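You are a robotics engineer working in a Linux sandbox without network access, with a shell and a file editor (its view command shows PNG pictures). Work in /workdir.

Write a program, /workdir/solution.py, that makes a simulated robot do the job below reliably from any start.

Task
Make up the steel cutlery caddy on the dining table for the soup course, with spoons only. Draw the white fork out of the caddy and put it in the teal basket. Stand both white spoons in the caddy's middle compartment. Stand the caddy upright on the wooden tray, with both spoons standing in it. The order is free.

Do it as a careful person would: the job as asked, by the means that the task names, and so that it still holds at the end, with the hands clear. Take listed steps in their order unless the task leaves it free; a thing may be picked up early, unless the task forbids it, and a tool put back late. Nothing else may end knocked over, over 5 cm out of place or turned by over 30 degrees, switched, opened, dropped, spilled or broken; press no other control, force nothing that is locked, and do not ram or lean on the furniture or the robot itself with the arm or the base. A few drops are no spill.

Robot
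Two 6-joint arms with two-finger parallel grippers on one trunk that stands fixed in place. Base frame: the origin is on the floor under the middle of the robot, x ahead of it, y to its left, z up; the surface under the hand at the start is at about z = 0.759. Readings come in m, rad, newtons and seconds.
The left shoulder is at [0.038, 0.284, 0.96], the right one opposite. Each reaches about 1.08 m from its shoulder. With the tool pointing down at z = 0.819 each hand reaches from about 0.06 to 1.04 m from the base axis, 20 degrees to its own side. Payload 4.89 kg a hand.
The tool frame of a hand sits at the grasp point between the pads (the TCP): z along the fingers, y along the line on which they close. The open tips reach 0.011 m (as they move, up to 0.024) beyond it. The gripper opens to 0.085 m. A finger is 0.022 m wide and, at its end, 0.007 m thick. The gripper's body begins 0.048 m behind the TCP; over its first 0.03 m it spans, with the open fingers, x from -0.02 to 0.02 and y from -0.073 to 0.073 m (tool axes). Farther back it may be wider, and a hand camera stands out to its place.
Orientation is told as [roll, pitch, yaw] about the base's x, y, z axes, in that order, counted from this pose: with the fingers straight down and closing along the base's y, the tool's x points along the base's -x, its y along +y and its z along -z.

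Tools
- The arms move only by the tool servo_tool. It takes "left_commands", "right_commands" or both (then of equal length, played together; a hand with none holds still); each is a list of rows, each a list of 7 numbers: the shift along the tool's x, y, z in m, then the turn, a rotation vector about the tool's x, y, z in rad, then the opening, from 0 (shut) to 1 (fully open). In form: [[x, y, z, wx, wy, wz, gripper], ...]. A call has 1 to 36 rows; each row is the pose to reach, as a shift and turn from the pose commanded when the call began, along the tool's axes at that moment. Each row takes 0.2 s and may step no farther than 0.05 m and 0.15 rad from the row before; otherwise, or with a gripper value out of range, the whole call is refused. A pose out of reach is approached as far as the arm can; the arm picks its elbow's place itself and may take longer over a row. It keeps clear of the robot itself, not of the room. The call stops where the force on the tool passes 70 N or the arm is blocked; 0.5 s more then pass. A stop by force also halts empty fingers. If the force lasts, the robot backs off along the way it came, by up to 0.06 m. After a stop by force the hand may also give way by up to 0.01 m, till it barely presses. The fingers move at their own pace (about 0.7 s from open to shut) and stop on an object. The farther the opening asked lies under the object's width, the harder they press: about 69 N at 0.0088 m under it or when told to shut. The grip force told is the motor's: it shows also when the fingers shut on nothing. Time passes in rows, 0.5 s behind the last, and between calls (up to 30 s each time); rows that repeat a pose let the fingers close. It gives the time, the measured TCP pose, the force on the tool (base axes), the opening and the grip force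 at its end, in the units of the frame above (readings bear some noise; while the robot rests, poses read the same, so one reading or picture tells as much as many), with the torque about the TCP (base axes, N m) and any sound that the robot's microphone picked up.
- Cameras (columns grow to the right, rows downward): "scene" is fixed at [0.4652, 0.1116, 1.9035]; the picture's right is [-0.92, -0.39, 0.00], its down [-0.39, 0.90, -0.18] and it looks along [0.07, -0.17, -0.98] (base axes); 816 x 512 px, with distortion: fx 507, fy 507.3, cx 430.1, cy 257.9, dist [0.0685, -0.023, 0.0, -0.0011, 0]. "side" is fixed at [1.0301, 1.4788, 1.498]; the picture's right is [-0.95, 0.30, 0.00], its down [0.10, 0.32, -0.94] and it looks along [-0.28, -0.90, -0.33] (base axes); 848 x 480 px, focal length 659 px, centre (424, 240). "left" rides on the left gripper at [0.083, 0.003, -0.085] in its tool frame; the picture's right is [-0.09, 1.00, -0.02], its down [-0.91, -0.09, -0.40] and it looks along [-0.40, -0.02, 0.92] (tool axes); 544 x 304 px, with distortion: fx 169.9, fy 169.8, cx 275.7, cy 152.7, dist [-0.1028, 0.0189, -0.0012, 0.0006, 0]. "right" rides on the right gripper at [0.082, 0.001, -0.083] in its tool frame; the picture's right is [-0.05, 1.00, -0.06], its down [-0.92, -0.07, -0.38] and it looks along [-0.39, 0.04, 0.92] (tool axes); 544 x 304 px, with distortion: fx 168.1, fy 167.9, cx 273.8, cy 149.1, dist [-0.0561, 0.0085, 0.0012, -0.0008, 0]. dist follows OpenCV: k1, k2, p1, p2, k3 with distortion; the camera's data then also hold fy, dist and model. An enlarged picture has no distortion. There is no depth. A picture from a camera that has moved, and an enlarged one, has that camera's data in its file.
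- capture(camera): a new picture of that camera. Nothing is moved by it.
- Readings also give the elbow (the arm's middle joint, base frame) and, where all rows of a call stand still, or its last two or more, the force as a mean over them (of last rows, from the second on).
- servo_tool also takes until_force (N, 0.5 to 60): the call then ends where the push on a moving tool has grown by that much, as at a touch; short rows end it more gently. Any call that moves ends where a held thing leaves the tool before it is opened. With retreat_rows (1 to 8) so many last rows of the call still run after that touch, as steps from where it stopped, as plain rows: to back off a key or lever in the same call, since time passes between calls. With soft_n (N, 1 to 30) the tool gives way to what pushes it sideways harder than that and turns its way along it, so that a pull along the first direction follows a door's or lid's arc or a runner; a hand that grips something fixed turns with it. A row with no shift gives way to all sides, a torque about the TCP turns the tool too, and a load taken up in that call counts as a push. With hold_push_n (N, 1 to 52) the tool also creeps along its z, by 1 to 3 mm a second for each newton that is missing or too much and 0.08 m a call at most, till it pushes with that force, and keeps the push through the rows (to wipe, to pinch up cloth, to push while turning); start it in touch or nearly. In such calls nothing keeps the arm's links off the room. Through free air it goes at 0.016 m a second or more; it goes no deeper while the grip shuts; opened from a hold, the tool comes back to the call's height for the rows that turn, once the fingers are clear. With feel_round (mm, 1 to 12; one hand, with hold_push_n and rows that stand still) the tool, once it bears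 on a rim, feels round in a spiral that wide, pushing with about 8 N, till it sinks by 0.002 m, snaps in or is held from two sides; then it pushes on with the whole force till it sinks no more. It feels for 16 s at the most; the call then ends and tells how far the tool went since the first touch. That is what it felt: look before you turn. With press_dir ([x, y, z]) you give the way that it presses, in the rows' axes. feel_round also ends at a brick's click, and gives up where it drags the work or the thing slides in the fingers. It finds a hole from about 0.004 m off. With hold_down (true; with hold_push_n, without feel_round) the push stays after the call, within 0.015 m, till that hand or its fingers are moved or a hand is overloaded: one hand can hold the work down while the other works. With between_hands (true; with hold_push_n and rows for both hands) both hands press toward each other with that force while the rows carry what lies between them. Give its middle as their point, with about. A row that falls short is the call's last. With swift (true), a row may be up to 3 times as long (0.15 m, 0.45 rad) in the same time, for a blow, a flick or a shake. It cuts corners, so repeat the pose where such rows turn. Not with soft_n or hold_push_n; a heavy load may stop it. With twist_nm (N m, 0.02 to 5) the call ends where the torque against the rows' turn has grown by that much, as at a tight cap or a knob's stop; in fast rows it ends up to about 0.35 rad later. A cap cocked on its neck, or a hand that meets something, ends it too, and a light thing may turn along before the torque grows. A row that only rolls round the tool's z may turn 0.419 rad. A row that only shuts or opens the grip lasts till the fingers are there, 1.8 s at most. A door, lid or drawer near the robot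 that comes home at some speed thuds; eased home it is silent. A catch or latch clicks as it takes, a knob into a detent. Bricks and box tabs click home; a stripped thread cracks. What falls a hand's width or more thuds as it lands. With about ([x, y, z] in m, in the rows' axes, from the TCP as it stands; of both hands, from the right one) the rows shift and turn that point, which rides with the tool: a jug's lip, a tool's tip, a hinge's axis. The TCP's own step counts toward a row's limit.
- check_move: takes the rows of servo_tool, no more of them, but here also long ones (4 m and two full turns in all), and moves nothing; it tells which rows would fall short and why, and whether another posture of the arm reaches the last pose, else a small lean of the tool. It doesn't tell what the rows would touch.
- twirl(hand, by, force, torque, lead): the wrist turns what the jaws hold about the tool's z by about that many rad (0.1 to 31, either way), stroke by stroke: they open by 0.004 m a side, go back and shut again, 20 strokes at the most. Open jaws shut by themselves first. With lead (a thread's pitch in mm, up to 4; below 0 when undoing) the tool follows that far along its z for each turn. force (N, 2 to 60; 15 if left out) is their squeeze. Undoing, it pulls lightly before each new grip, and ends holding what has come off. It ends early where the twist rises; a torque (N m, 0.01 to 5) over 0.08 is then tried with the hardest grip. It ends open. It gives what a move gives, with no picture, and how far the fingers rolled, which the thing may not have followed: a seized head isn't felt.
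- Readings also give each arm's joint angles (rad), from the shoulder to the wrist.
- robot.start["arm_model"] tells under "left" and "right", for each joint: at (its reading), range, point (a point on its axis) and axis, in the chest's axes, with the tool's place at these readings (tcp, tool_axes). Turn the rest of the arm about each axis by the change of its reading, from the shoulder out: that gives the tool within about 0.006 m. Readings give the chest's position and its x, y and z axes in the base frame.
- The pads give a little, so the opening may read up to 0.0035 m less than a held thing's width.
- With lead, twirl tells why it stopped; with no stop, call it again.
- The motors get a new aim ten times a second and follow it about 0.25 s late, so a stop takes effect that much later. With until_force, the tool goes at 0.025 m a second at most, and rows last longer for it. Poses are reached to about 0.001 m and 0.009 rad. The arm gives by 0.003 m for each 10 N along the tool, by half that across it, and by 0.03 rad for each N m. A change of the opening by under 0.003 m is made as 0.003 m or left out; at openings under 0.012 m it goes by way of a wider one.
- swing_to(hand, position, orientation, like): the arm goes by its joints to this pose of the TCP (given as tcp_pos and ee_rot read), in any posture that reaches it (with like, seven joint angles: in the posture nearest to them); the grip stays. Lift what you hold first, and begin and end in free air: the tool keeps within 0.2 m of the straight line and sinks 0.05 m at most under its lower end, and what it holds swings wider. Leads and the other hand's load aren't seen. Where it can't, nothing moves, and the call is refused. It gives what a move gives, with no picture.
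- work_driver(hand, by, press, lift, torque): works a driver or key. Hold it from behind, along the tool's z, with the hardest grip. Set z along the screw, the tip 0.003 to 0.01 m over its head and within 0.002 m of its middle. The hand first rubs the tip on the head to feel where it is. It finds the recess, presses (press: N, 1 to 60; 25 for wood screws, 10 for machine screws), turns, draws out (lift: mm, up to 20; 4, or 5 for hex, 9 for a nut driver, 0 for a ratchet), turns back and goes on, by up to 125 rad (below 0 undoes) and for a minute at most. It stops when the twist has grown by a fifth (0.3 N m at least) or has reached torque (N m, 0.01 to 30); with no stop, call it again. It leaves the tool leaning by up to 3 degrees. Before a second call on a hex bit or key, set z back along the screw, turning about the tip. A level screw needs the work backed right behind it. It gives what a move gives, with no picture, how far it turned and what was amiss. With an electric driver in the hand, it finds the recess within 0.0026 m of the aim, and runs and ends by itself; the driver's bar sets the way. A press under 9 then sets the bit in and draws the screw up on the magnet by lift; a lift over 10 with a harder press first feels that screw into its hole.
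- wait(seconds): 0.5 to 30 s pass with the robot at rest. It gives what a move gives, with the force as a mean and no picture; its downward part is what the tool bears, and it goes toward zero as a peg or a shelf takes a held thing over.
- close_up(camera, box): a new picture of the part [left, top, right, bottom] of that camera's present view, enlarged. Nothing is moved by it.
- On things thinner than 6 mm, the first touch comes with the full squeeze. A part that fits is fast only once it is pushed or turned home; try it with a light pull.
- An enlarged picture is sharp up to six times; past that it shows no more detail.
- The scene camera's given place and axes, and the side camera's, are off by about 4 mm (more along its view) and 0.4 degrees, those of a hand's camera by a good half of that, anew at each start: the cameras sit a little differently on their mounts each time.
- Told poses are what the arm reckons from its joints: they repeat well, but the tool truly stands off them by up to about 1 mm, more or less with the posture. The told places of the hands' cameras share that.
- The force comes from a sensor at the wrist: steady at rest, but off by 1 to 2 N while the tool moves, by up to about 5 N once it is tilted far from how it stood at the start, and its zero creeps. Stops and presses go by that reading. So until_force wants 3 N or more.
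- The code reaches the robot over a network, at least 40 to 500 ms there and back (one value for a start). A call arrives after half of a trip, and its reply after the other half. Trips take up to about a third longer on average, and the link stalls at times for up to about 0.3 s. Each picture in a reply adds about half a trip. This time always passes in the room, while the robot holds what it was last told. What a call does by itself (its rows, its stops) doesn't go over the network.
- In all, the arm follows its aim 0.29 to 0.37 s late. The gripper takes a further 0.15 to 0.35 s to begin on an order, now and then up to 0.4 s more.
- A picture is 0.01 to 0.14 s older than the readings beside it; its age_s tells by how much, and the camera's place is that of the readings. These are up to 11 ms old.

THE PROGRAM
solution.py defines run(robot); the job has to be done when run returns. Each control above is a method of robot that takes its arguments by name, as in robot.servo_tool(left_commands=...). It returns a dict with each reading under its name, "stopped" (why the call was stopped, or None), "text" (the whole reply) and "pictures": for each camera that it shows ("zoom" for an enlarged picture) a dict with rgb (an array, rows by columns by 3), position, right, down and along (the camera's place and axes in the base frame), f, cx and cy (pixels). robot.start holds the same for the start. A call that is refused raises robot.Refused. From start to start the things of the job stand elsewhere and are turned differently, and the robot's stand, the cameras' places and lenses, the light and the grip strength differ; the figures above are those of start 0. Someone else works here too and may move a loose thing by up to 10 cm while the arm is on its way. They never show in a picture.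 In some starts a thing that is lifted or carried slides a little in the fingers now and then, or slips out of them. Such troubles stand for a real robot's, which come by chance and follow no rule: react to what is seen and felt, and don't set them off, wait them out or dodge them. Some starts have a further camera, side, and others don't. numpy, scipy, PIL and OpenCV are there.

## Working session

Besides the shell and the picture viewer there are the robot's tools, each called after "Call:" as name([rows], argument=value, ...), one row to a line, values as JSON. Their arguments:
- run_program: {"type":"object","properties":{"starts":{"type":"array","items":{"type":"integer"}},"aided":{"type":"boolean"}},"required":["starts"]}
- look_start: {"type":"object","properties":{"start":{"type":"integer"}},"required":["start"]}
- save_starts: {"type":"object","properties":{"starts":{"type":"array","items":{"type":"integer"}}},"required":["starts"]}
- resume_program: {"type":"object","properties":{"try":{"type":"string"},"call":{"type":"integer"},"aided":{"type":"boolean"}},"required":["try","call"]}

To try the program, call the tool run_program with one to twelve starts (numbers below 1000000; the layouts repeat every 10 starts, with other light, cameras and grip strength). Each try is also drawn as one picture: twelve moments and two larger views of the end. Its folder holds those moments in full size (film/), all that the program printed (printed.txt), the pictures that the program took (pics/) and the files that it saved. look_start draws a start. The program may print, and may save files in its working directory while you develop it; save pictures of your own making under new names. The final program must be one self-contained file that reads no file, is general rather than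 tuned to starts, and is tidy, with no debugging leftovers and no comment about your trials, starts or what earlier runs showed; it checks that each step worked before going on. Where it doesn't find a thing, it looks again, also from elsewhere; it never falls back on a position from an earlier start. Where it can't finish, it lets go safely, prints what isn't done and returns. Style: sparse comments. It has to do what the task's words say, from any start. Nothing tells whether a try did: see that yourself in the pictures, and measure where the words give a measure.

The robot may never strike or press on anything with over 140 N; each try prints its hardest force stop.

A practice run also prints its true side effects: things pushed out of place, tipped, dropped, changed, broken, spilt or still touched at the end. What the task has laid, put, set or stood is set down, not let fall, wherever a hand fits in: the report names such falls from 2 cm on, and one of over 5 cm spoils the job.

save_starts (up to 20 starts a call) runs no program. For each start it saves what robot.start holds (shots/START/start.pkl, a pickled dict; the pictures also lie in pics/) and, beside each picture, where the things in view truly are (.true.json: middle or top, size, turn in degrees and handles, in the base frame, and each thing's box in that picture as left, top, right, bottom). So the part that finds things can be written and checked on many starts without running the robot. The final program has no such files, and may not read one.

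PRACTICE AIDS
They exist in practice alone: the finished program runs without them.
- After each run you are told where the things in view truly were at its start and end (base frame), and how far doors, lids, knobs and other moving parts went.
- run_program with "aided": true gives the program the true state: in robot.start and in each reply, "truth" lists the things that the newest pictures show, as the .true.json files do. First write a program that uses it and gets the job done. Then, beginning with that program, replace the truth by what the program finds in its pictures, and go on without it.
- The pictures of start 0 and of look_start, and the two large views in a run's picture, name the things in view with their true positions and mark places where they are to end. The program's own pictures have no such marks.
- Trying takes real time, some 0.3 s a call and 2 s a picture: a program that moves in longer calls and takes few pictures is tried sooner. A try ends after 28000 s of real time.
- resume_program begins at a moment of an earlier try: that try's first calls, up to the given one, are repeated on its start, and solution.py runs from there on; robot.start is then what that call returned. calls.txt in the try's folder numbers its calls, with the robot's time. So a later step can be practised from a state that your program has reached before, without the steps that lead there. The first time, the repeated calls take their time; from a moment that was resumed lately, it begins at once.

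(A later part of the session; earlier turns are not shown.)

```bash
cd /workdir && cat src/arm.py src/plan.py
```

```text
# ---------------------------------------------------------------- arms

class Arm:
    """One arm: its kinematics in the elbow-up posture, its readings and its moves."""

    def __init__(self, robot, name):
        self.robot, self.name = robot, name
        self.side = 1.0 if name == "left" else -1.0
        model = robot.start["arm_model"][name]
        point, normal = np.array(model["point"]), np.array(model["axis"][1])
        in_plane = point - np.outer(point @ normal, normal)
        self.base = point[0] + robot.start["chest position"]
        self.upper = np.linalg.norm(in_plane[3] - in_plane[1])
        self.fore = np.linalg.norm(in_plane[4] - in_plane[3])
        self.offset = (point[5] - point[0]) @ normal
        self.link = abs((point[6] - point[5]) @ model["axis"][5])
        self.length = abs((model["tcp"] - point[5]) @ model["axis"][6])
        self.limits = np.delete(model["range"], 2, axis=0)
        elbow, outer, knee, _ = self.solve(self.parking())[1]
        self.other_upper_arm = (np.linspace(self.base, elbow, 8) + knee - outer) * (1, -1, 1)
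        self.read(robot.start)
        self.opening, self.load = FULL_OPEN, None

    def read(self, reply):
        axes = Rotation.from_euler("xyz", reply[self.name + "_ee_rot"]).as_matrix() @ FINGERS_DOWN
        self.tool = pose(reply[self.name + "_tcp_pos"], axes)
        self.width = reply[self.name + "_width"]
        self.squeeze = reply[self.name + "_grasp_force"]
        self.force = np.array(reply.get(self.name + "_mean force", reply[self.name + "_wrist_force"]))
        self.stopped = reply["stopped"]

    def solve(self, tool):
        """Joint angles and the places of elbow and wrist joints, or None out of reach."""
        along = tool[:3, 2]
        wrist = tool[:3, 3] - self.length * along - self.base
        span = np.hypot(wrist[0], wrist[1])
        if span < abs(self.offset) + 0.08:
            return None
        bearing = np.arctan2(wrist[1], wrist[0]) - np.arcsin(self.offset / span)
        out, normal = heading(bearing), heading(bearing + np.pi / 2)
        pitch = np.arctan2(along @ out, -along[2])
        link = out * np.cos(pitch) + UP * np.sin(pitch)
        knee = wrist - self.link * link
        reach, rise = knee @ out, knee[2]
        cosine = (reach ** 2 + rise ** 2 - self.upper ** 2 - self.fore ** 2) / (2 * self.upper * self.fore)
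        if abs(cosine) >= 1:
            return None
        bend = np.arccos(cosine)
        lift = np.arctan2(reach, rise) - np.arctan2(self.fore * np.sin(bend), self.upper + self.fore * cosine)
        roll = np.arctan2(-link @ tool[:3, 1], -link @ tool[:3, 0])
        angles = np.array([-self.side * bearing, lift, bend, lift + bend + pitch,
                           np.arccos(np.clip(-self.side * along @ normal, -1, 1)), self.side * roll])
        elbow = self.upper * (out * np.sin(lift) + UP * np.cos(lift))
        return angles, self.base + np.array([elbow, knee - self.offset * normal, knee, wrist])

    def slack(self, tool):
        """How far the joints stay from their ends at this pose, in rad; below 0 it is not to be used."""
        solved = self.solve(tool)
        if solved is None:
            return -1.0
        (angles, joints), keep = solved, np.array([0.3, 0.1, 0.25, 0.1, 0.1, 0.04])
        apart = np.linalg.norm(joints[2:, None] - self.other_upper_arm, axis=-1).min()
        return min(*angles - self.limits[:, 0] - keep, *self.limits[:, 1] - keep - angles, 10 * (apart - 0.15))

    def eased(self, tool):
        """The pose, drawn towards an upright one at half reach as far as it takes to be in reach."""
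        middle = self.base + 0.55 * unit((tool[:3, 3] - self.base) * (1, 1, 0))
        line = self.line(tool, pose((*middle[:2], tool[2, 3]), tool_axes(yaw_and_lean(tool[:3, :3])[0])))[0]
        return next((step for step in map(line, np.linspace(0, 0.5, 26)) if self.slack(step) >= 0), tool)

    def line(self, start, goal):
        """The straight way between two poses as a function of 0..1, rolling the way that the wrist can."""
        (yaw0, lean0), (yaw1, lean1) = yaw_and_lean(start[:3, :3]), yaw_and_lean(goal[:3, :3])
        spin = wrap(yaw1 - yaw0)
        first, last = self.solve(start), self.solve(goal)
        if first and last:
            change = last[0] - first[0]
            spin += 2 * np.pi * np.round((self.side * (change[5] - change[0]) - spin) / (2 * np.pi))
        shift = goal[:3, 3] - start[:3, 3]

        def at(t):
            return pose(start[:3, 3] + t * shift, tool_axes(yaw0 + t * spin, lean0 + t * (lean1 - lean0)))
        return at, np.linalg.norm(shift), abs(spin) + np.linalg.norm(lean1 - lean0)

    def commands(self, poses):
        rows = [np.zeros(7)]
        for step in inverse(self.tool) @ np.array(poses):
            spin = turn_vector(step[:3, :3])
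            spin = min(spin, spin - 2 * np.pi * unit(spin), key=lambda same: np.linalg.norm(same - rows[-1][3:6]))
            rows.append(np.array([*step[:3, 3], *spin, self.opening / FULL_OPEN]))
        return {self.name + "_commands": np.array(rows[1:]).tolist()}

    def play(self, poses, **options):
        self.read(self.robot.servo_tool(**self.commands(poses), **options))
        return not self.stopped and self.short_of(poses[-1]) < 0.008

    def move(self, *goals, speed=0.2, spin=0.6, **options):
        """Go through the goals, easing in and out of each call; False where the move was stopped or fell short."""
        legs = [self.line(start, goal) for start, goal in zip((self.tool, *goals), goals)]
        times = np.cumsum([0] + [max(distance / speed, angle / spin, 0.001) for _, distance, angle in legs])
        longest = 6.6 if sum(leg[2] for leg in legs) < 2.8 else min(6.6, 2.8 / spin)
        calls = np.linspace(0, times[-1], int(times[-1] / longest) + 2)
        for begin, end in zip(calls, calls[1:]):
            rows = np.arange(int((end - begin) / 0.2) + 3)
            pace = np.minimum(np.minimum(rows, rows[::-1]) + 1, 3)
            marks = np.interp(begin + (end - begin) * np.cumsum(pace) / pace.sum(), times, range(len(times))) - 1e-9
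            if not self.play([legs[int(mark)][0](mark % 1) for mark in marks], **options):
                return False
        return True

    def feel(self, *goals, force=4.0, speed=0.025):
        return self.move(*goals, speed=speed, spin=0.3, until_force=force)

    def short_of(self, goal):
        return np.linalg.norm(goal[:3, 3] - self.tool[:3, 3])

    def near(self, goal, distance, angle):
        return self.short_of(goal) < distance and self.line(self.tool, goal)[2] < angle

    def can_follow(self, poses):
        """Whether the robot's own check finds this way in reach and clear of its body."""
        picks = np.linspace(0, len(poses) - 1, min(len(poses), 36)).round().astype(int)
        try:
            reply = self.robot.check_move(**self.commands([poses[i] for i in picks]))
        except self.robot.Refused:
            return False
        return "would fall short" not in reply["text"]

    def balls(self, tool, opening):
        """The hand and the links next to it."""
        solved = self.solve(tool)
        joints = solved[1] if solved else []
        links = [chain(a, b, 0.058, count) for a, b, count in zip(joints, joints[1:], (9, 3, 3))]
        return np.vstack([place_balls(tool, hand_balls(round(opening, 3))), *links])

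    def holds(self):
        return self.width > self.opening + 0.0012

    def held(self):
        return self.load.at(self.tool @ self.load.frame)

    def grip(self, opening):
        self.opening = float(np.clip(opening, 0, FULL_OPEN))
        self.play([self.tool] * 4)

    def parking(self):
        return pose((0.36, self.side * 0.62, self.base[2] + 0.2), tool_axes(self.side * 0.6))



# ---------------------------------------------------------------- grasps, places and ways

Grasp = namedtuple("Grasp", "tool width opening cost")
Spot = namedtuple("Spot", "frame cost")
Errand = namedtuple("Errand", "cost arm grasp way origin goal spot spots")
SQUEEZE, RELEASE, STANDOFF = 0.0055, 0.004, 0.05
AWKWARD = 7.0
OVER_ALL = 0.19
EMPTY_AT = (OVER_ALL, 0.15)
CARRIED_AT = {None: (0.03, 0.08, 0.145), Basket: (0.14, 0.18), Caddy: (0.14, 0.18), Tray: (0.07, 0.09, 0.145)}


def pinch(piece, face, along, tilt, bite, roll=0.0):
    """A pinch by the edges in the piece's frame, and the width that it takes.

    The hand tilts towards the head, its camera on the handle's side. The pads end at the given place along the piece
    and reach past it by the bite.
    """
    width = round(piece.width(along - np.array([0, 0.007, 0.014])).max() + 0.001, 4)
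    axes = turn((roll, 0, 0)) @ turn((0, tilt, 0)) @ FINGERS_DOWN
    pad_end = axes @ (-0.011, 0, tip_reach(width) - bite / np.cos(tilt))
    return inverse(face) @ pose(apply(face, piece.spine(along)) - pad_end, axes), width


def lying_grasps(piece):
    """Pinches for carrying it head up. The waist is best: there the squeeze can't drive it out of the fingers."""
    grasps, places = [], {0.1: 0.0, 0.095: 0.1, 0.14: 2 * AWKWARD}
    for (along, cost), tilt in itertools.product(places.items(), rad(np.arange(0, 61, 6))):
        room = piece.room_under(along)
        for bite in {room, min(room, 0.007)}:
            tool, width = pinch(piece, piece.lying_face(), along, tilt, bite)
            grasps.append(Grasp(tool, width, width + 0.013, cost + 100 * (room - bite)))
    return grasps


def standing_grasps(piece):
    grasps, places = [], {0.095: 0.0, 0.1: 0.1, 0.14: 4.0, 0.153: 5.0}
    for (along, cost), face, tilt, bite, roll in itertools.product(
            places.items(), piece.faces(), rad(np.arange(24, 73, 6)), (0.01, 0.007, 0.005), rad([0, 6, -6, 14, -14])):
        tool, width = pinch(piece, face, along, tilt, bite, roll)
        cost += 0.00003 / bite ** 2 + 20 * roll ** 2
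        grasps += [Grasp(tool, width, width + 0.013, cost), Grasp(tool, width, width + 0.008, cost + 0.4)]
    return grasps


def makeshift_grasps(piece):
    """Pinches anywhere on a lying piece, good enough to move it just above the table."""
    grasps = []
    places = {0.095: 0.0, 0.075: 0.2, 0.05: 0.6, 0.03: 1.0, 0.015: 1.5, 0.14: 1.5}
    for (along, cost), tilt, flip in itertools.product(places.items(), rad([0, 20, 40]), (0, np.pi)):
        tool, width = pinch(piece, piece.lying_face(), along, tilt, piece.room_under(along))
        if piece.frame[2, 2] < 0:
            cost = 20 * abs(along - 0.06)
        grasps.append(Grasp(tool @ pose(axes=turn(UP * flip)), width, width + 0.015, cost + tilt + flip / 5))
    return grasps


def caddy_grasps(caddy):
    """Pinches on a long wall or a divider, in the caddy's frame."""
    wall, top = (caddy.size[1] - caddy.WALL) / 2, caddy.size[2]
    places = [((x, side * wall, top - 0.008), 0, 0.004) for side in (1, -1) for x in (0, 0.047, -0.047)]
    places += [((side * caddy.DIVIDER, y, top - 0.013), 90, 0.003) for side in (1, -1) for y in (0, 0.014, -0.014)]
    return [Grasp(pose(place, tool_axes(rad(yaw + flip)) @ turn((0, lean, 0))), width, 0.018,
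                  20 * np.hypot(*place[:2]) + 15 * abs(np.dot(place, heading(rad(yaw)))) + yaw / 200 + abs(lean))
            for place, yaw, width in places for flip in (0, 180) for lean in rad([0, 15, -15, 30, -30])]


def caddy_spots(caddy, spoon):
    """Frames of a spoon with its handle on the middle compartment's floor and its bowl against a side, or nearly.

    The dividers are the better sides: between them it stays steep even if its handle slides.
    """
    walls, balls, spots = caddy.at(np.eye(4)), spoon.balls(), []
    for yaw, aside, face in itertools.product((0, 90, 180, 270), (-0.018, -0.008, 0.0, 0.008, 0.018), spoon.faces()):
        foot = flat_pose(0, 0, caddy.FLOOR, rad(yaw)) @ pose((-0.012, aside, 0))
        while gap(walls, place_balls(foot @ reared(73) @ face, balls)) > 0.001:
            foot = foot @ pose((0.0005, 0, 0))
        for steeper, short in itertools.product((2, 5, 8), (0.0, 0.005, 0.01)):
            stance = reared(73 + steeper) @ face
            frame = shifted(foot @ stance, (short - lowest(place_balls(stance, balls))) * UP)
            spots.append(Spot(frame, AWKWARD * bool(yaw % 180) + 0.1 * steeper + 30 * abs(aside) + 300 * short))
    return spots


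def basket_spots(basket, fork):
    """Frames of a fork with its handle on the basket's floor; the flatter, the better. Askew, the hand gets deeper."""
    balls, spots = fork.balls(), []
    askew = np.array(list(itertools.product((34, 37), (14, 20, 26), (-0.003, 0.001, 0.005))))
    for (yaw, roll, y), slope, face in itertools.product([(0, 0, 0), *askew, *-askew], range(14, 30, 3), fork.faces()):
        frame = flat_pose(0, 0, 0, rad(yaw)) @ reared(slope) @ pose(axes=turn((rad(roll), 0, 0))) @ face
        points = place_balls(frame, balls)
        low, high = points.min(axis=0), points.max(axis=0)
        frame[:3, 3] += (0.013 - basket.size[0] / 2 - low[0], y - (low[1] + high[1]) / 2, basket.FLOOR - lowest(points))
        spots += [Spot(flat_pose(0, 0, 0, end) @ frame, 0.3 * (slope - 17)) for end in (0, np.pi)]
    return spots


def tray_spots(tray, caddy):
    """Frames of the caddy well inside the tray's rim; the nearer its middle, the better."""
    rim, spots = caddy.rim(24), []
    for x, y, yaw in itertools.product(np.linspace(-0.14, 0.14, 9), np.linspace(-0.072, 0.072, 7), range(0, 360, 30)):
        frame = flat_pose(x, y, tray.FLOOR, rad(yaw))
        room = -tray.outside(apply(frame, rim)).max() - tray.WALL
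        if room > 0.016:
            spots.append(Spot(frame, 4 * np.hypot(x, y) + 0.015 / room))
    return spots


def table_spots(space, piece, bed, wanted):
    """Frames of a piece lying between the other things, and so on the table, where one of the wanted holds gets at it."""
    vessels = [thing for thing in space.things if isinstance(thing, Vessel)]
    marks = [apply(bed, [(0.02, 0, 0), (0.11, 0, 0)])] + [v.corners(-0.1 * isinstance(v, Tray)) for v in vessels]
    hull = cv2.convexHull(np.vstack(marks)[:, :2].astype(np.float32))
    spots, steps = [], np.arange(-0.32, 0.33, 0.04)
    for x, y, yaw in itertools.product(steps, steps, rad(np.arange(-180, 180, 30))):
        frame = bed @ flat_pose(0.08 + x, y, 0, yaw) @ pose((-0.08, 0, 0))
        frame[2, 3] = space.level
        line = apply(frame, np.linspace((0, 0, 0), (piece.LENGTH, 0, 0), 5))
        inside = min(cv2.pointPolygonTest(hull, tuple(point[:2]), True) for point in line[::3])
        if inside > -0.01 and not any(vessel.covers(line, 0.04).any() for vessel in vessels):
            frame = frame @ piece.lying_face()
            effort = min(cost + space.effort(arm, frame @ grasp.tool, 0.06) for arm, grasp, cost in wanted)
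            spots.append(Spot(frame, 3 * effort + 3 * np.hypot(x, y) + 15 * max(0.45 - line[-1, 0], 0)
                              + 15 * max(0.06 - inside, 0)))
    return sorted((spot for spot in spots if np.isfinite(spot.cost)), key=lambda spot: spot.cost)[:80]


def carried(load, start, goal):
    """Both poses with the lean in which the load is carried: the one in which a piece hangs more steeply."""
    steeper = start if (start @ load.frame)[2, 0] > (goal @ load.frame)[2, 0] + 0.2 else goal
    lean = yaw_and_lean(steeper[:3, :3])[1]
    return [pose(tool[:3, 3], tool_axes(yaw_and_lean(tool[:3, :3])[0], lean)) for tool in (start, goal)]


def cheapest_first(options, further_cost):
    """The options (cost, ...) in the order of their whole cost, which is worked out only as far as needed."""
    priced = []
    for number, (cost, *option) in enumerate(sorted(options, key=lambda option: option[0])):
        while priced and priced[0][0] <= cost:
            yield heapq.heappop(priced)[::2]
        cost += further_cost(*option)
        if np.isfinite(cost):
            heapq.heappush(priced, (cost, number, option))
    yield from (entry[::2] for entry in sorted(priced))


class Space:
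    """The table and the things on it that an arm has to keep clear of."""

    def __init__(self, level, things):
        self.level, self.things = level, things

    def gaps(self, balls):
        return np.array([gap(thing, balls) for thing in self.things] or [1.0])

    def tightness(self, balls):
        gaps = self.gaps(balls)
        return np.sum(0.004 / (0.001 + gaps)) if gaps.min() > 0 else np.inf

    def effort(self, arm, tool, opening):
        """How awkward it is for the hand to get to this pose and away again; infinite where it can't."""
        lean = np.arccos(np.clip(-tool[2, 2], -1, 1))
        if lean > rad(62) or arm.slack(tool) < 0:
            return np.inf
        slack = min(arm.slack(tool), arm.slack(shifted(backed(tool, STANDOFF), 0.05 * UP)))
        balls = arm.balls(tool, opening)
        tightness = self.tightness(balls)
        if slack < 0 or np.isinf(tightness) or lowest(balls) < self.level - 0.003:
            return np.inf
        near = balls[balls[:, 2] - balls[:, 3] < self.level + OVER_ALL]
        swept = [near + (*step * way, 0) for way in (UP, -tool[:3, 2]) for step in (0.012, 0.028, STANDOFF)]
        if self.gaps(np.vstack(swept)).min() < 0:
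            return np.inf
        return tightness + 0.5 * np.exp(-slack / 0.15) + 0.35 * lean ** 4

    def raised(self, tool, opening, load, height):
        """The pose lifted until the hand and its load are that high over the table."""
        low = lowest(place_balls(tool, hand_balls(round(opening, 3))))
        if load is not None:
            low = min(low, lowest(place_balls(tool @ load.frame, load.balls())))
        return shifted(tool, UP * max(self.level + height - low, 0))

    def centred(self, arm, tool):
        """The pose shifted by a few millimetres to where the hand and its load have the most room on their way down."""
        hand, load = arm.balls(tool, arm.width), place_balls(tool @ arm.load.frame, arm.load.balls())
        balls = np.vstack([hand + (0, 0, up, 0) for up in (0, 0.012, 0.028)] + [load - (0, 0, 0, 0.002)])
        shifts = [np.array([x, y, 0, 0]) for x, y in itertools.product(np.linspace(-0.006, 0.006, 9), repeat=2)]
        best = max(shifts, key=lambda shift: min(*self.gaps(balls + shift), 0.007) - 0.15 * np.linalg.norm(shift))
        return shifted(tool, best[:3])

    def descents(self, arm, hanging, end):
        """Ways straight down that turn the load into its lie; the lower over the ground, the better."""
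        line, ground = arm.line(hanging, end)[0], lowest(place_balls(end @ arm.load.frame, arm.load.balls())) - self.level
        for over in (0.015, 0.03, 0.06, 0.135):
            down = [self.raised(line(t), arm.width, arm.load, ground + over - 0.009 * t) for t in np.linspace(0, 1, 9)]
            gaps = [self.gaps(arm.balls(tool, arm.width)).min() for tool in down]
            if min(gaps) > min(gaps[-1] - 0.001, 0.002):
                yield down

    def passable(self, arm, tool, opening, load):
        if arm.slack(tool) < -0.02 or self.gaps(arm.balls(tool, opening)).min() < 0.01:
            return False
        return load is None or self.gaps(place_balls(tool @ load.frame, load.balls())).min() > load.BERTH

    def ways(self, arm, start, goal, opening, load=None, heights=EMPTY_AT):
        """Clear ways from above the start to above the goal."""
        if load is not None:
            yield from self.arcs(arm, *carried(load, start, goal), opening, load, heights)
        yield from self.arcs(arm, start, goal, opening, load, heights)

    def arcs(self, arm, start, goal, opening, load, heights):
        """The lowest and straightest come first, but a spoon goes round the basket if it can."""
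        line, distance, angle = arm.line(start, goal)
        steps = np.linspace(0, 1, 2 + int(max(distance / 0.04, angle / 0.25)))
        aside = unit(np.cross(goal[:3, 3] - start[:3, 3], UP)) * min(distance, 0.3)
        shunned = [thing for thing in self.things if isinstance(thing, Basket) and isinstance(load, Spoon)]
        last_resorts = []
        for height, bulge in itertools.product(heights, (0, 0.2, -0.2, 0.4, -0.4, 0.7, -0.7)):
            way = [self.raised(shifted(line(t), aside * bulge * np.sin(np.pi * t)), opening, load, height) for t in steps]
            if all(self.passable(arm, tool, opening, load) for tool in way[:0:-1]):
                risky = any(thing.covers(tool[:3, 3], 0.02) for thing in shunned for tool in way[2:-2])
                if risky or (load is not None and abs(bulge) > 0.5):
                    last_resorts.append(way)
                else:
                    yield way
        yield from last_resorts
```

```bash
cd /workdir && sed -n 1,290p src/job.py
```

```text
# ---------------------------------------------------------------- the job

class Job:
    GOALS = {Fork: Basket, Spoon: Caddy, Caddy: Tray}
    TRIES = {Fork: 5, Spoon: 8, Caddy: 5}
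    UNDONE = {Fork: "the fork is not in the basket", Spoon: "the two spoons do not stand in the middle compartment",
              Caddy: "the caddy does not stand on the tray"}

    def __init__(self, robot):
        self.robot = robot
        self.arms = [Arm(robot, "left"), Arm(robot, "right")]
        self.cameras = Cameras(robot, self.arms)
        self.level = TABLE_HEIGHT
        self.vessels, self.peeks, self.overview = {}, [], None
        self.contents, self.lying, self.fork_in_basket = [], [], False
        self.errand, self.fumbles = None, 0

    # ---- what is where

    def standing(self):
        return [piece.at(self.vessels[Caddy].frame @ piece.frame) for piece in self.contents]

    def space(self, without=None):
        """The obstacles, less the one that is to be taken or is held."""
        things = [*self.vessels.values(), *self.lying]
        if isinstance(without, Caddy):
            return Space(self.level, [thing for thing in things if not isinstance(thing, Caddy)])
        things += self.standing()
        return Space(self.level, [thing for thing in things if not same_piece(thing, without)])

    def walled_in(self, tool):
        return any(vessel.covers(tool[:3, 3], 0.02) for kind, vessel in self.vessels.items() if kind is not Tray)

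    def undone(self):
        caddy, tray = self.vessels[Caddy], self.vessels[Tray]
        done = {Fork: self.fork_in_basket, Spoon: sum(map(in_place, self.contents)) == 2,
                Caddy: caddy.upright() and tray.covers(apply(caddy.frame, caddy.rim()), -tray.WALL / 2).all()}
        return [kind for kind in done if not done[kind]]

    # ---- getting about

    def follow(self, arm, way):
        speed, spin = (0.1, 0.35) if isinstance(arm.load, Caddy) else (0.2, 0.6)
        climb = way[0][2, 3] - arm.tool[2, 3]
        clear = shifted(arm.tool, UP * (climb if self.walled_in(arm.tool) else min(climb, 0.02)))
        risen = arm.near(way[0], 0.003, 0.02) or arm.move(clear, way[0], speed=speed / 2, spin=spin)
        if not (risen and (arm.near(way[-1], 0.001, 0.005) or arm.move(*way[1:], speed=speed, spin=spin))):
            self.check_hold(arm)
            raise Setback(f"the {arm.name} arm did not get through: {arm.stopped or 'out of reach'}")

    def travel(self, arm, goal):
        """Go to the goal, or above it where it lies low; False where no way leads there."""
        heights = EMPTY_AT if arm.load is None else CARRIED_AT[self.errand.goal]
        for way in itertools.islice(self.space(arm.load).ways(arm, arm.tool, goal, arm.opening, arm.load, heights), 4):
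            if arm.can_follow(way):
                self.follow(arm, way)
                return True
        return False

    def rise(self, arm):
        """Draw the empty hand back along its fingers and lift it over everything."""
        space = self.space()
        climb = arm.short_of(space.raised(arm.tool, arm.opening, None, OVER_ALL))
        if climb > 0.045:
            arm.move(backed(arm.tool, STANDOFF), speed=0.04)
        if climb > 0.01:
            arm.move(*(arm.eased(space.raised(arm.tool, arm.opening, None, h)) for h in (0.14, OVER_ALL)), speed=0.1)

    def park(self, arm):
        if arm.short_of(arm.parking()) > 0.02 and not self.travel(arm, arm.parking()):
            upright = pose(arm.base + 0.55 * unit((arm.tool[:3, 3] - arm.base) * (1, 1, 0)) + 0.15 * UP, FINGERS_DOWN)
            if not (self.travel(arm, upright) and self.travel(arm, arm.parking())):
                raise Setback(f"the {arm.name} arm finds no way back")

    def make_room(self, arm):
        for other in self.arms:
            if other is not arm:
                self.park(other)

    def look(self, eye, target):
        """Bring a hand's camera to this place, or as near as one gets, aimed at the target. Gives its name."""
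        aim = turn((0, -rad(10), 0)) @ UP
        for pull in (0, 0.04, 0.08, 0.12, 0.18, 0.25, 0.35):
            options = []
            for arm, yaw in itertools.product(self.arms, rad(np.arange(0, 360, 15))):
                out = (eye - arm.base) * (1, 1, 0)
                place = eye + pull * unit(out) * np.sign(0.55 - np.linalg.norm(out))
                axes = tool_axes(yaw)
                hinge = np.cross(axes @ aim, unit(target - place))
                axes = turn(unit(hinge) * np.arcsin(np.linalg.norm(hinge))) @ axes
                tool = pose(place - axes @ self.cameras.mounts[arm.name][:3, 3], axes)
                if arm.slack(tool) > 0.05:
                    _, distance, angle = arm.line(arm.tool, tool)
                    options.append((5 * distance + angle + 3 * np.exp(-arm.slack(tool) / 0.15), arm, tool))
            for _, arm, tool in sorted(options, key=lambda option: option[0])[:8:2]:
                self.make_room(arm)
                self.rise(arm)
                arm.opening = FULL_OPEN
                if self.travel(arm, tool):
                    self.cameras.calibrate(arm)
                    return arm.name
        raise Setback("no hand gets there to have a look")

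    # ---- looking

    def overviews(self):
        """Wide views of the table: the scene camera's, then a hand's from over one part of it after another."""
        yield self.overview
        for x, y in ((0.5, 0.2), (0.85, 0.2), (0.85, -0.25), (0.5, -0.25)):
            target = np.array([x, y, self.level])
            yield self.cameras.panorama(self.look(target * (0.85, 1, 1) + 0.45 * UP, target))

    def sightings(self, kind, known):
        """Where the vessel seems to stand: first where it was left, if it shows there."""
        if known:
            found, share = fit_vessel(known, [self.overview], 0.006, 0.0, 0.04)
            DBG_vessel("known %.2f" % share, found)
            if share > (0.45 if kind is Caddy else 0.7):
                yield found
        for view in self.overviews():
            finds = spot_vessel(known or kind(None), view, self.level, 0.04 if kind is Tray and not known else 0.0)
            yield from (found for found in finds if found.middle()[0] < 1.2)

    def locate(self, kind):
        for sighting in itertools.islice(self.sightings(kind, self.vessels.get(kind)), 4):
            found = self.look_into_caddy(sighting) if kind is Caddy else sighting
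            if found:
                return found
        raise Setback(f"the {kind.NAME} is not to be seen standing on the table")

    def survey(self):
        for arm in self.arms:
            self.cameras.calibrate(arm)
            self.park(arm)
        self.overview = self.cameras.panorama("scene")
        self.contents, self.lying = [], []
        for kind in (Tray, Basket, Caddy):
            self.vessels[kind] = self.locate(kind)
        DBG_survey(self)

    def look_into_caddy(self, sighting):
        """Measure the caddy from close by and note what stands in it. Gives the caddy, or None if it is not there."""
        from_above = self.cameras.close_up("scene", sighting.corners(0, 0.1, 0.04))
        rough, above_share = fit_vessel(sighting.at(self.bed(sighting)), [from_above])
        views, caddy = [], rough
        for x, y in ((0.04, 0.09), (-0.04, -0.09)):
            camera = self.look(apply(caddy.frame, (x, y, 0.345)), apply(caddy.frame, caddy.size * UP))
            views.append(self.cameras.close_up(camera, caddy.corners(0, 0.11, 0.03), 0.01))
            caddy = fit_vessel(caddy, views, 0.008, 0.008, 0.03)[0]
        first = Caddy not in self.vessels
        if first:
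            scale = np.mean(fit_vessel(caddy, views, 0.004, 0.006, 0.02, 0.02)[0].size[:2] / Caddy.SIZE[:2])
            caddy.size = np.array(Caddy.SIZE) * (scale if abs(scale - 1) > 0.015 else 1)
        caddy, share = fit_vessel(caddy, views, 0.003, 0.004, 0.02)
        DBG("caddy share", share, above_share)
        if share < 0.75 and not first:
            askew = fit_askew(rough, [*views, from_above])
            DBG_vessel("askew %.2f %.0f" % (askew[1], np.degrees(np.arccos(askew[0].frame[2, 2]))), askew[0])
            if not askew[0].upright() and askew[1] > share + 0.1:
                caddy, share = askew
        if share < (0.5 if above_share > 0.75 else 0.62):
            return None
        if first:
            self.register(caddy.middle() - rough.middle(), above_share > 0.65)
        fits = [(view, *fit_vessel(caddy, [view], 0.006, 0.002, 0.02)) for view in views]
        fits.append((from_above, rough, above_share * caddy.upright()))
        self.peeks = [Peek(view, fit) for view, fit, share in fits if share > 0.5]
        self.contents = caddy_contents([Spoon, Spoon] + [Fork] * (not self.fork_in_basket), self.peeks)
        return caddy

    def register(self, shift, by_scene_camera):
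        """Correct the table's height and the scene camera's place by where the hand has seen the caddy."""
        self.level += shift[2]
        for vessel in self.vessels.values():
            vessel.frame = shifted(vessel.frame, shift)
        if by_scene_camera and np.linalg.norm(shift) < 0.035:
            self.cameras.errors["scene"] = shift
            self.overview = self.overview.moved(pose(shift))

    def look_into_basket(self):
        basket = self.vessels[Basket]
        camera = self.look(apply(basket.frame, 0.33 * UP), basket.frame[:3, 3])
        view = self.cameras.close_up(camera, basket.corners())
        basket, share = fit_vessel(basket, [view])
        DBG("in basket", share, white_on_floor(basket, view) * 1e6)
        self.fork_in_basket = share > 0.5 and white_on_floor(basket, view) > 0.025 ** 2

    def bed(self, thing):
        """The flat frame on the table or the tray on which a thing rests."""
        on_tray = self.vessels[Tray].covers(thing.middle())
        return flat_pose(*thing.frame[:2, 3], self.level + Tray.FLOOR * on_tray, yaw_of(thing.frame))

    def loose(self, kind):
        """The pieces of this kind that lie about, each seen from close by."""
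        far_end = max(vessel.frame[0, 3] for vessel in self.vessels.values()) + 0.1
        examined = []
        for view in self.overviews():
            guesses = [fit_lying(kind, self.bed(guess), [view]) for guess in spot_lying(kind, view, self.level, 12)
                       if guess.middle()[0] < far_end and not self.vessels[Basket].covers(guess.middle())]
            likely = []
            for guess in sorted(guesses, key=lambda piece: -piece.match):
                if guess.match > 0.6 and not any(same_piece(guess, other) for other in likely + examined):
                    likely.append(guess)
            DBG("guesses", [(g.point(0.08)[:2].round(2).tolist(), round(g.match, 2)) for g in likely])
            self.lying += [piece for piece in likely if piece.match > 0.72]
            for guess in likely[:3]:
                piece = self.examine(guess)
                examined.append(guess)
                self.lying = [other for other in self.lying if not same_piece(guess, other)]
                if piece.match > 0.62:
                    self.lying.append(piece)
                    yield piece

    def examine(self, guess):
        bed, views = self.bed(guess), []
        for aside in (0.07, -0.07):
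            camera = self.look(apply(bed, (0.08, aside, 0.3)), apply(bed, (0.08, 0, 0)))
            views.append(self.cameras.close_up(camera, guess.points(), 0.025))
            piece = fit_lying(type(guess), bed, views)
            DBG_piece("examined", piece)
            if piece.match < 0.45:
                break
        return piece

    def track(self, arm, kind, ignored=0.0):
        """See where the vessel stands now. Gives how far that is from where it was taken to be."""
        known = self.vessels[kind]
        cameras = ("scene", arm.name) if kind is Tray else (arm.name, "scene")
        for camera in cameras:
            view = self.cameras.close_up(camera, known.corners(low=known.size[2] - known.SKIRT))
            found, share = fit_vessel(known, [view], 0.005, 0.0005, 0.025)
            DBG_vessel("track %s %.2f" % (camera, share), found)
            if share > 0.62:
                break
        else:
            views = (self.cameras.close_up(camera, known.corners(), 0.14) for camera in cameras)
            found = next((find for view in views for find in spot_vessel(known, view, known.frame[2, 3])), None)
            if found is None:
                raise Setback(f"the {kind.NAME} is no longer where it was")
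            if found.frame[:3, 0] @ known.frame[:3, 0] < 0:
                found.frame = found.frame @ flat_pose(0, 0, 0, np.pi)
            DBG_vessel("refound", found)
        if found.strayed(known) > ignored:
            self.vessels[kind] = found
        return found.strayed(known)

    def has_gone(self, kind):
        """Whether the vessel shows somewhere else now than under the hand."""
        known = self.vessels[kind]
        view = self.cameras.close_up("scene", known.corners(), 0.12)
        elsewhere = [fit_vessel(found, [view])[1] for found in spot_vessel(known, view, known.frame[2, 3])
                     if 0.025 < np.linalg.norm(found.middle() - known.middle()) < 0.15]
        DBG("gone?", elsewhere, fit_vessel(known, [view])[1])
        return max(elsewhere, default=0) > max(0.7, fit_vessel(known, [view])[1] + 0.2)

    def recheck(self, arm, thing, lying):
        """The thing as the hand's camera shows it on the way down to it."""
        if lying:
            view = self.cameras.close_up(arm.name, thing.points())
            found = fit_piece(thing, [view], (0.004, 0.004, 0.0003), (0.02, 0.005, 0.05))
        else:
            before = self.vessels[Caddy]
            if self.track(arm, Caddy) > 0.008:
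                raise Setback("the caddy has been moved")
            caddy = self.vessels[Caddy]
            if isinstance(thing, Caddy):
                return caddy
            local = thing.at(inverse(before.frame) @ thing.frame)
            peeks = [*self.peeks, Peek(self.cameras.close_up(arm.name, caddy.corners(0, 0.11, 0.04), 0.005), caddy)]
            for peek in peeks:
                peek.claim([other for other in self.contents if not same_piece(other, local)])
            found = fit_piece(local, peeks, (0.001, 0.002, 0.002), (0.05, 0.02, 0.02))
            found.frame = caddy.frame @ found.frame
        DBG_piece("recheck", found)
        if found.match < 0.45:
            raise Setback(f"the {thing.NAME} has been moved")
        return found

    def check_hold(self, arm):
        if arm.load is not None and not arm.holds():
            name, arm.load = arm.load.NAME, None
            raise Setback(f"the {name} has slipped out of the fingers")

    def inspect(self, arm):
        """See whether the load has shifted in the fingers."""
        self.check_hold(arm)
        held = arm.held()
        if isinstance(held, Caddy):
```

```bash
cd /workdir && sed -n 291,530p src/job.py; cat src/dbg.py src/e8.py
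```

```text
            view = self.cameras.close_up(arm.name, held.corners(low=0.11))
            found, share = fit_vessel(held, [view], 0.004, 0.004, 0.02, tilt=0.05)
            DBG_vessel("in hand %.2f strayed %.4f tilt %.1f" % (share, found.strayed(held), np.degrees(np.arccos(min(1, found.frame[2, 2])))), found)
            moved = share > 0.7 and found.strayed(held) > 0.005
        else:
            found = fit_held(held, self.cameras.close_up(arm.name, held.points(), 0.025), apply(arm.tool, 0.017 * UP))
            DBG_piece("in hand %.0f" % (1000 * found.strayed(held)), found)
            moved = found.match > 0.48 and found.strayed(held) > 0.011
        if moved:
            arm.load = found.at(inverse(arm.tool) @ found.frame)

    # ---- moving things

    def place(self, goal, spot):
        """A spot in the base frame. The goal is a kind of vessel, or None for the table."""
        return self.vessels[goal].frame @ spot.frame if goal else spot.frame

    def spots(self, thing, goal):
        if goal:
            return {Tray: tray_spots, Caddy: caddy_spots, Basket: basket_spots}[goal](self.vessels[goal], thing)
        final, wanted = self.GOALS[type(thing)], {}
        holds = [(arm, grasp, grasp.cost) for arm in self.arms for grasp in lying_grasps(thing)]
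        for cost, (arm, grasp, _) in self.placings(thing, final, self.spots(thing, final), holds):
            wanted.setdefault((arm, id(grasp)), (arm, grasp, cost))
            if len(wanted) == 8:
                break
        return table_spots(self.space(thing), thing, self.bed(thing), wanted.values()) if wanted else []

    def placings(self, thing, goal, spots, holds):
        """For holds (arm, grasp, cost): the ways to set the thing down on one of the spots, from the easiest on."""
        space = self.space(thing)
        others = Space(self.level, [other for other in space.things if other is not self.vessels.get(goal)])
        options, balls = [], thing.balls()
        for spot in spots:
            swept = [place_balls(shifted(self.place(goal, spot), up * UP), balls) for up in (0, 0.015, 0.03, 0.05, 0.08)]
            cost = spot.cost + others.tightness(np.vstack(swept))
            options += [(cost + hold_cost, arm, grasp, spot) for arm, grasp, hold_cost in holds if np.isfinite(cost)]

        def effort(arm, grasp, spot):
            put = self.place(goal, spot) @ grasp.tool
            cost = space.effort(arm, put, grasp.width + RELEASE)
            return cost + 0.1 * arm.line(thing.frame @ grasp.tool, put)[2] if np.isfinite(cost) else cost

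        return cheapest_first(options, effort)

    def plan(self, thing, lying, goal):
        """An errand with an arm and a grasp with which the thing can be both taken and set down."""
        around, space, spots = self.space(), self.space(thing), self.spots(thing, goal)
        if isinstance(thing, Caddy):
            grasps, near = caddy_grasps(thing), around
        else:
            grasps, near = (standing_grasps if not lying else lying_grasps if goal else makeshift_grasps)(thing), space
        caution = 1 + self.fumbles ** 2
        holds = [(arm, grasp, caution * (grasp.cost + near.effort(arm, thing.frame @ grasp.tool, grasp.opening)))
                 for arm in self.arms for grasp in grasps]
        failed = Counter()
        for cost, (arm, grasp, spot) in self.placings(thing, goal, spots, [h for h in holds if np.isfinite(h[2])]):
            key = arm.name, grasp.tool.tobytes()
            if failed[key] >= 4 or failed[arm] >= 25:
                continue
            take, put = thing.frame @ grasp.tool, self.place(goal, spot) @ grasp.tool
            there = next(around.ways(arm, arm.tool, backed(take, STANDOFF), grasp.opening), None)
            onward = there and next(space.ways(arm, take, put, grasp.width, thing.at(inverse(grasp.tool)),
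                                               CARRIED_AT[goal]), None)
            if onward:
                self.make_room(arm)
                approach = [*there[::3], there[-1], backed(take, STANDOFF), take]
                if arm.can_follow([*approach, *onward[::3], onward[-1], put]):
                    DBG_plan(cost, arm, grasp, spot, take, put)
                    return Errand(cost, arm, grasp, there, thing.frame, goal, spot, spots)
                there = arm.can_follow(approach)
            failed.update({key: 1 if there else 4, arm: 1})
        return None

    def take(self, thing, lying):
        arm, grasp = self.errand.arm, self.errand.grasp
        arm.opening = grasp.opening
        self.follow(arm, self.errand.way)
        for distance in (STANDOFF, 0.004):
            known, thing = thing, self.recheck(arm, thing, lying)
            self.lying = [thing if other is known else other for other in self.lying]
            goal = thing.frame @ grasp.tool
            if not arm.feel(backed(goal, STANDOFF), backed(goal, distance)) and arm.short_of(goal) > distance + 0.004:
                raise Setback(f"the fingers met something on their way to the {thing.NAME}")
        to_ground = lowest(arm.balls(goal, grasp.width)) < self.bed(thing)[2, 3] + 0.0015
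        if not arm.stopped:
            arm.feel(goal, shifted(goal, -0.006 * to_ground * UP), force=3.0, speed=0.005)
        DBG("at grasp", arm.stopped is not None, (arm.tool - thing.frame @ grasp.tool)[:3, 3] * 1000, arm.force)
        if arm.stopped:
            arm.move(shifted(arm.tool, 0.0006 * UP))
        arm.grip(grasp.width - SQUEEZE)
        DBG("gripped", arm.width, arm.squeeze, grasp.width, (arm.tool - thing.frame @ grasp.tool)[:3, 3] * 1000, arm.force)
        if not arm.holds() or arm.width > grasp.width + 0.005:
            arm.grip(grasp.opening)
            raise Setback(f"the fingers did not close on the {thing.NAME} as they should")
        arm.load = thing.at(inverse(arm.tool) @ thing.frame)
        self.errand = self.errand._replace(origin=thing.frame)
        self.lying = [other for other in self.lying if not same_piece(other, thing)]
        self.contents = [local for local, other in zip(self.contents, self.standing()) if not same_piece(other, thing)]

    def deliver(self):
        arm, goal, spots = self.errand.arm, self.errand.goal, [self.errand.spot]
        for leeway in (0.008, 0.012, 0.016, 0.02):
            spot = next((s for s in spots if self.travel(arm, self.place(goal, s) @ inverse(arm.load.frame))), None)
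            if spot is None:
                raise Setback(f"the {arm.load.NAME} can't be set down in its place as it is held")
            if goal:
                self.track(arm, goal)
            self.inspect(arm)
            if self.lower(arm, self.place(goal, spot), leeway) and not (goal and self.has_gone(goal)):
                return self.release(arm)
            self.check_hold(arm)
            hold = arm, Grasp(inverse(arm.load.frame), arm.width, arm.width, 0.0), 0.0
            placings = self.placings(arm.held(), goal, self.errand.spots, [hold])
            spots = (spot for _, (_, _, spot) in itertools.islice(placings, 12))
        raise Setback(f"the {arm.load.NAME} did not go down into its place")

    def lower(self, arm, frame, leeway):
        """Bring the load down to this frame, or to a touch within the leeway of it. False where that didn't work."""
        space = self.space(arm.load)
        end = space.centred(arm, frame @ inverse(arm.load.frame))
        hanging = carried(arm.load, arm.tool, end)[1]
        above = shifted(hanging, (arm.tool[2, 3] - end[2, 3] - 0.002) * UP)
        if not arm.near(above, 0.025, 0.15) or np.isinf(space.tightness(arm.balls(end, arm.width))):
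            DBG("not lowering", arm.line(arm.tool, above)[1:], space.gaps(arm.balls(end, arm.width)))
            return False
        down = next((way for way in space.descents(arm, hanging, end) if arm.can_follow([above, *way, end])), None)
        if down is None:
            return False
        if isinstance(arm.load, Caddy):
            touched = not (arm.feel(above, *down, force=6) and arm.feel(shifted(end, -0.012 * UP), force=6, speed=0.01))
            DBG("lowered", touched, arm.tool[2, 3] - end[2, 3], arm.force)
            return touched and arm.short_of(end) < leeway + 0.008 and arm.holds()
        arm.feel(above, *down, shifted(end, -0.0025 * UP))
        DBG("lowered", arm.stopped is not None, arm.tool[2, 3] - end[2, 3], arm.force)
        return arm.short_of(end) < leeway + 0.02 * (not self.walled_in(end)) and arm.holds()

    def release(self, arm):
        """Open the fingers and leave; where walls keep them from opening, a little higher up."""
        shut, held = arm.opening, arm.width
        for last in (False, False, True):
            arm.grip(max(held + RELEASE, 0.014))
            DBG("released", arm.width, arm.opening, arm.force)
            if last or arm.width > held + 0.002:
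                break
            arm.grip(shut)
            arm.move(shifted(arm.tool, 0.004 * UP))
        if isinstance(arm.load, Caddy):
            self.vessels[Caddy] = arm.load.at(self.bed(arm.held()))
        arm.load = None
        self.rise(arm)

    def let_go(self):
        """Set down what a hand still holds, where it was taken from if it gets there, and lift the hands clear."""
        for arm in self.arms:
            if arm.load is not None and arm.holds():
                load, origin = arm.load, self.errand.origin
                try:
                    back = self.travel(arm, origin @ inverse(load.frame)) and self.lower(arm, origin, 0.02)
                except Setback:
                    back = False
                if not back and arm.holds():
                    drop = lowest(place_balls(arm.tool @ load.frame, load.balls())) - self.level
                    arm.feel(shifted(arm.tool, -drop * UP))
                self.release(arm)
            arm.load = None
            self.rise(arm)

    def misplaced(self, kind):
        """The things of this kind that are not where they belong, and whether each is lying."""
        if kind is Caddy:
            yield self.vessels[Caddy], False
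            return
        for local, piece in zip(self.contents, self.standing()):
            if isinstance(piece, kind) and not in_place(local):
                yield piece, False
        for piece in self.loose(kind):
            yield piece, True

    def shift(self, kind):
        """Put one thing of this kind where it belongs, or first where it can be taken for that. False if none can be."""
        missing = 2 - sum(map(in_place, self.contents)) if kind is Spoon else 1
        for thing, lying in itertools.islice(self.misplaced(kind), missing):
            errand = self.plan(thing, lying, self.GOALS[kind])
            just_laid = self.errand is not None and self.errand.goal is None
            if lying and (errand is None or (errand.cost > AWKWARD and not just_laid)):
                errand = self.plan(thing, lying, None) or errand
            if errand:
                self.errand, self.fumbles = errand, self.fumbles + 1
                self.take(thing, lying)
                self.fumbles = 0
                self.deliver()
                return True
        print(f"No {kind.NAME} is found that a hand can take now.")
        return False

    def work(self):
        """Look, do the next thing that is undone, and look again. Gives what is left undone."""
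        tries, blocked, undone = Counter(), Counter(), list(self.GOALS)
        while tries["look"] < 3:
            try:
                tries["look"] += 1
                self.let_go()
                self.survey()
                if not self.fork_in_basket and not any(isinstance(piece, Fork) for piece in self.contents):
                    self.look_into_basket()
                tries["look"], undone = 0, self.undone()
                hopeful = [kind for kind in undone if tries[kind] < self.TRIES[kind] and blocked[kind] < 2]
                if not hopeful:
                    break
                kind = min(hopeful, key=lambda kind: blocked[kind])
                tries[kind] += 1
                blocked[kind] += not self.shift(kind)
            except Exception as trouble:
                print(f"Looking again: {trouble}.")
                DBG_trouble(trouble)
        return undone

    def finish(self):
        try:
            self.let_go()
            for arm in self.arms:
                self.park(arm)
        except (Setback, self.robot.Refused) as trouble:
            print(f"The arms stay where they are: {trouble}.")


def same_piece(one, other):
    if not (isinstance(one, Piece) and type(one) is type(other)):
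        return False
    return np.linalg.norm(one.point(one.HEAD) - other.point(one.HEAD)) < 0.012


def run(robot):
    robot = DBG_robot(robot)
    job = Job(robot)
    undone = job.work()
    job.finish()
    DBG_end(job)
    print("Not done: " + "; ".join(job.UNDONE[kind] for kind in undone) + "." if undone else "Done.")


import pickle as _pickle, builtins as _b, time as _time
np.set_printoptions(precision=4,suppress=True,linewidth=170)
_out=open('out.txt','w'); _log=open('log.pk','wb')
def DBG(*a): _b.print('[%d %.0fs]'%(SPY.n,SPY.clock),*a,file=_out,flush=True)
def print(*a): DBG('PRINT',*a); _b.print('[%d]'%SPY.n,*a)
class Spy:
    def __init__(s,r):
        s._r=r; s.start=r.start; s.Refused=r.Refused; s.n=0; s.truth=r.start.get('truth'); s.clock=0
        _pickle.dump((0,'start',{},{x:y for x,y in r.start.items() if x not in('pictures','text')}),_log)
    def __getattr__(s,k):
        f=getattr(s._r,k)
        def g(**a):
            s.n+=1
            try: r=f(**a)
            except s.Refused as e: DBG('REFUSED',k,e); raise
            s.last=r; s.clock=r.get('clock',s.clock)
            if r.get('truth') and k!='close_up': s.truth=r['truth']
            _pickle.dump((s.n,k,{x:y for x,y in a.items() if 'commands' not in x},{x:y for x,y in r.items() if x not in('pictures','text')}),_log); _log.flush()
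            ex=[l for l in r['text'].split('\n') if not l.startswith(('left_','right_','chest','clock','left joints','right joints','taken')) and 'times; it has' not in l]
            if ex and (k!='check_move' or 'would fall short' in r['text']): DBG('   ',k,' | '.join(ex)[:260])
            return r
        return g
def DBG_robot(r):
    global SPY
    SPY=Spy(r); DBG_config(); return SPY
def _tpose(t): return pose(t.get('centre',t.get('top')),turn(UP*rad(t['yaw']))@turn([0,-rad(t.get('tilt',0)),0]))
def _true(name): return [t for t in SPY.truth or [] if t['name']==name]
def DBG_vessel(m,v):
    ts=_true({'caddy':'cutlery caddy','basket':'slotted basket','tray':'tray'}[v.NAME]); e=''
    if ts:
        F=_tpose(ts[0]); F[2,3]-={'caddy':.0625,'basket':.0575,'tray':.009}[v.NAME]
        e='err %s %.1fdeg'%(((v.frame[:3,3]-F[:3,3])*1000).round(1),np.degrees(wrap(2*(yaw_of(v.frame)-yaw_of(F)))/2))
    DBG(m,v.NAME,v.frame[:3,3].round(3),'%.0f'%np.degrees(yaw_of(v.frame)),e)
def DBG_piece(m,p):
    e=''
    ts=[type(p)(_tpose(t)@pose((-p.LENGTH/2,0,-0.0057))) for t in _true('plastic '+p.NAME)]
    if ts:
        b=min(ts,key=lambda t:np.linalg.norm(t.point(.1)-p.point(.1))); R=b.frame[:3,:3]
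        e='err head%s foot%s true tilt %.0f'%(((p.point(.13)-b.point(.13))@R*1000).round(0),((p.point(0.)-b.point(0.))@R*1000).round(0),np.degrees(np.arcsin(R[2,0])))
    DBG(m,p.NAME,'m%.2f'%p.match,p.point(.13).round(3),'tilt %.0f up %.2f'%(np.degrees(np.arcsin(p.frame[2,0])),p.frame[2,2]),e)
def DBG_survey(j):
    for v in j.vessels.values(): DBG_vessel('survey',v)
    for p,l in zip(j.standing(),j.contents): DBG_piece('standing head%s foot%s'%((l.point(.13)*1000).round(),(l.point(0)*1000).round()),p)
def DBG_plan(cost,arm,grasp,spot,take,put):
    ln=lambda T:np.degrees(np.arccos(-T[2,2]))
    DBG('plan %.2f'%cost,arm.name,'pad',(apply(grasp.tool,.017*UP)*1000).round(),'tilt %.0f roll %.0f open %.3f'%(np.degrees(np.arcsin(-grasp.tool[0,2])),np.degrees(np.arcsin(grasp.tool[2,1])),grasp.opening),'lean %.0f -> %.0f'%(ln(take),ln(put)),'slack %.2f %.2f'%(arm.slack(take),arm.slack(put)),'spot',(spot.frame[:3,3]*1000).round(),'yaw %.0f elev %.0f face %d'%(np.degrees(yaw_of(spot.frame)),np.degrees(np.arcsin(spot.frame[2,0])),np.sign(spot.frame[2,2])))
def DBG_end(j):
    DBG('END',[(t['name'],t.get('tilt')) for t in SPY.truth or [] if 'plastic' in t['name']],'cpu %.0f'%_time.process_time())
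def DBG_config(): pass
def DBG_trouble(t):
    import traceback
    if not isinstance(t,Setback): DBG('EXC',traceback.format_exc())

def DBG_config():
    rng=np.random.default_rng(int(abs(SPY.start['pictures']['scene']['position'][0])*1e6)+int(SPY.start['pictures']['scene']['rgb'].sum()%1000))
    drops=Counter(); follow=Job.follow
    def f(self,arm,way):
        k=type(arm.load)
        if arm.load is None or drops[k]>=1 or self.errand.goal is None: return follow(self,arm,way)
        drops[k]+=1
        fine=[arm.line(a,b)[0](t) for a,b in zip(way,way[1:]) for t in (0,.25,.5,.75)]+way[-1:]
        if k is Caddy:
            tray=self.vessels[Tray]; d=rng.uniform(-0.05,0.05)
            i=int(np.argmin([abs(tray.outside(apply(inverse(tray.frame),(t@arm.load.frame)[:3,3]))-d) for t in fine]))
            DBG('DROP caddy at %.3f yaw %.0f'%(d,np.degrees(yaw_of(inverse(tray.frame)@fine[i]@arm.load.frame))))
        else:
            d=rng.uniform(0.03,0.16); i=int(np.argmin([abs(np.linalg.norm((t-way[-1])[:2,3])-d) for t in fine])); DBG('DROP',k.NAME,'%.3f'%d)
        follow(self,arm,fine[:i+2:2]+[fine[i]])
        arm.grip(arm.width+0.005); arm.load=None
        raise Setback('dropped on purpose')
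    Job.follow=f
```

```bash
cd /workdir && ls runs | tail -15; for s in 127 129; do d=$(ls -d runs/018*_$s 2>/dev/null || ls -d runs/*018*$s*); echo == $d; grep -E "in basket|DROP|PRINT" $d/out.txt | cut -c1-170; done
```

```text
017_start114
017_start115
017_start116
017_start117
017_start38
018_start120
018_start121
018_start122
018_start123
018_start124
018_start125
018_start126
018_start127
018_start128
018_start129
== runs/018_start127
[30 62s] DROP fork 0.125
[33 70s] PRINT Looking again: dropped on purpose.
[49 90s] in basket 0.9523360036890992 969.9999999999999
[64 124s] DROP spoon 0.114
[67 132s] PRINT Looking again: dropped on purpose.
[97 184s] PRINT Looking again: the spoon has slipped out of the fingers.
[127 237s] PRINT Looking again: the fingers did not close on the spoon as they should.
[164 301s] PRINT Looking again: the spoon has slipped out of the fingers.
[196 364s] PRINT Looking again: the spoon has slipped out of the fingers.
[259 492s] DROP caddy at -0.029 yaw 35
[262 500s] PRINT Looking again: dropped on purpose.
[278 537s] PRINT Done.
== runs/018_start129
[29 52s] DROP fork 0.098
[32 59s] PRINT Looking again: dropped on purpose.
[48 77s] in basket 0.8562026159399462 781.9999999999999
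[63 107s] DROP spoon 0.039
[66 119s] PRINT Looking again: dropped on purpose.
[92 166s] PRINT Looking again: the spoon has been moved.
[197 378s] DROP caddy at -0.028 yaw 10
[200 387s] PRINT Looking again: dropped on purpose.
[216 422s] PRINT Done.
```

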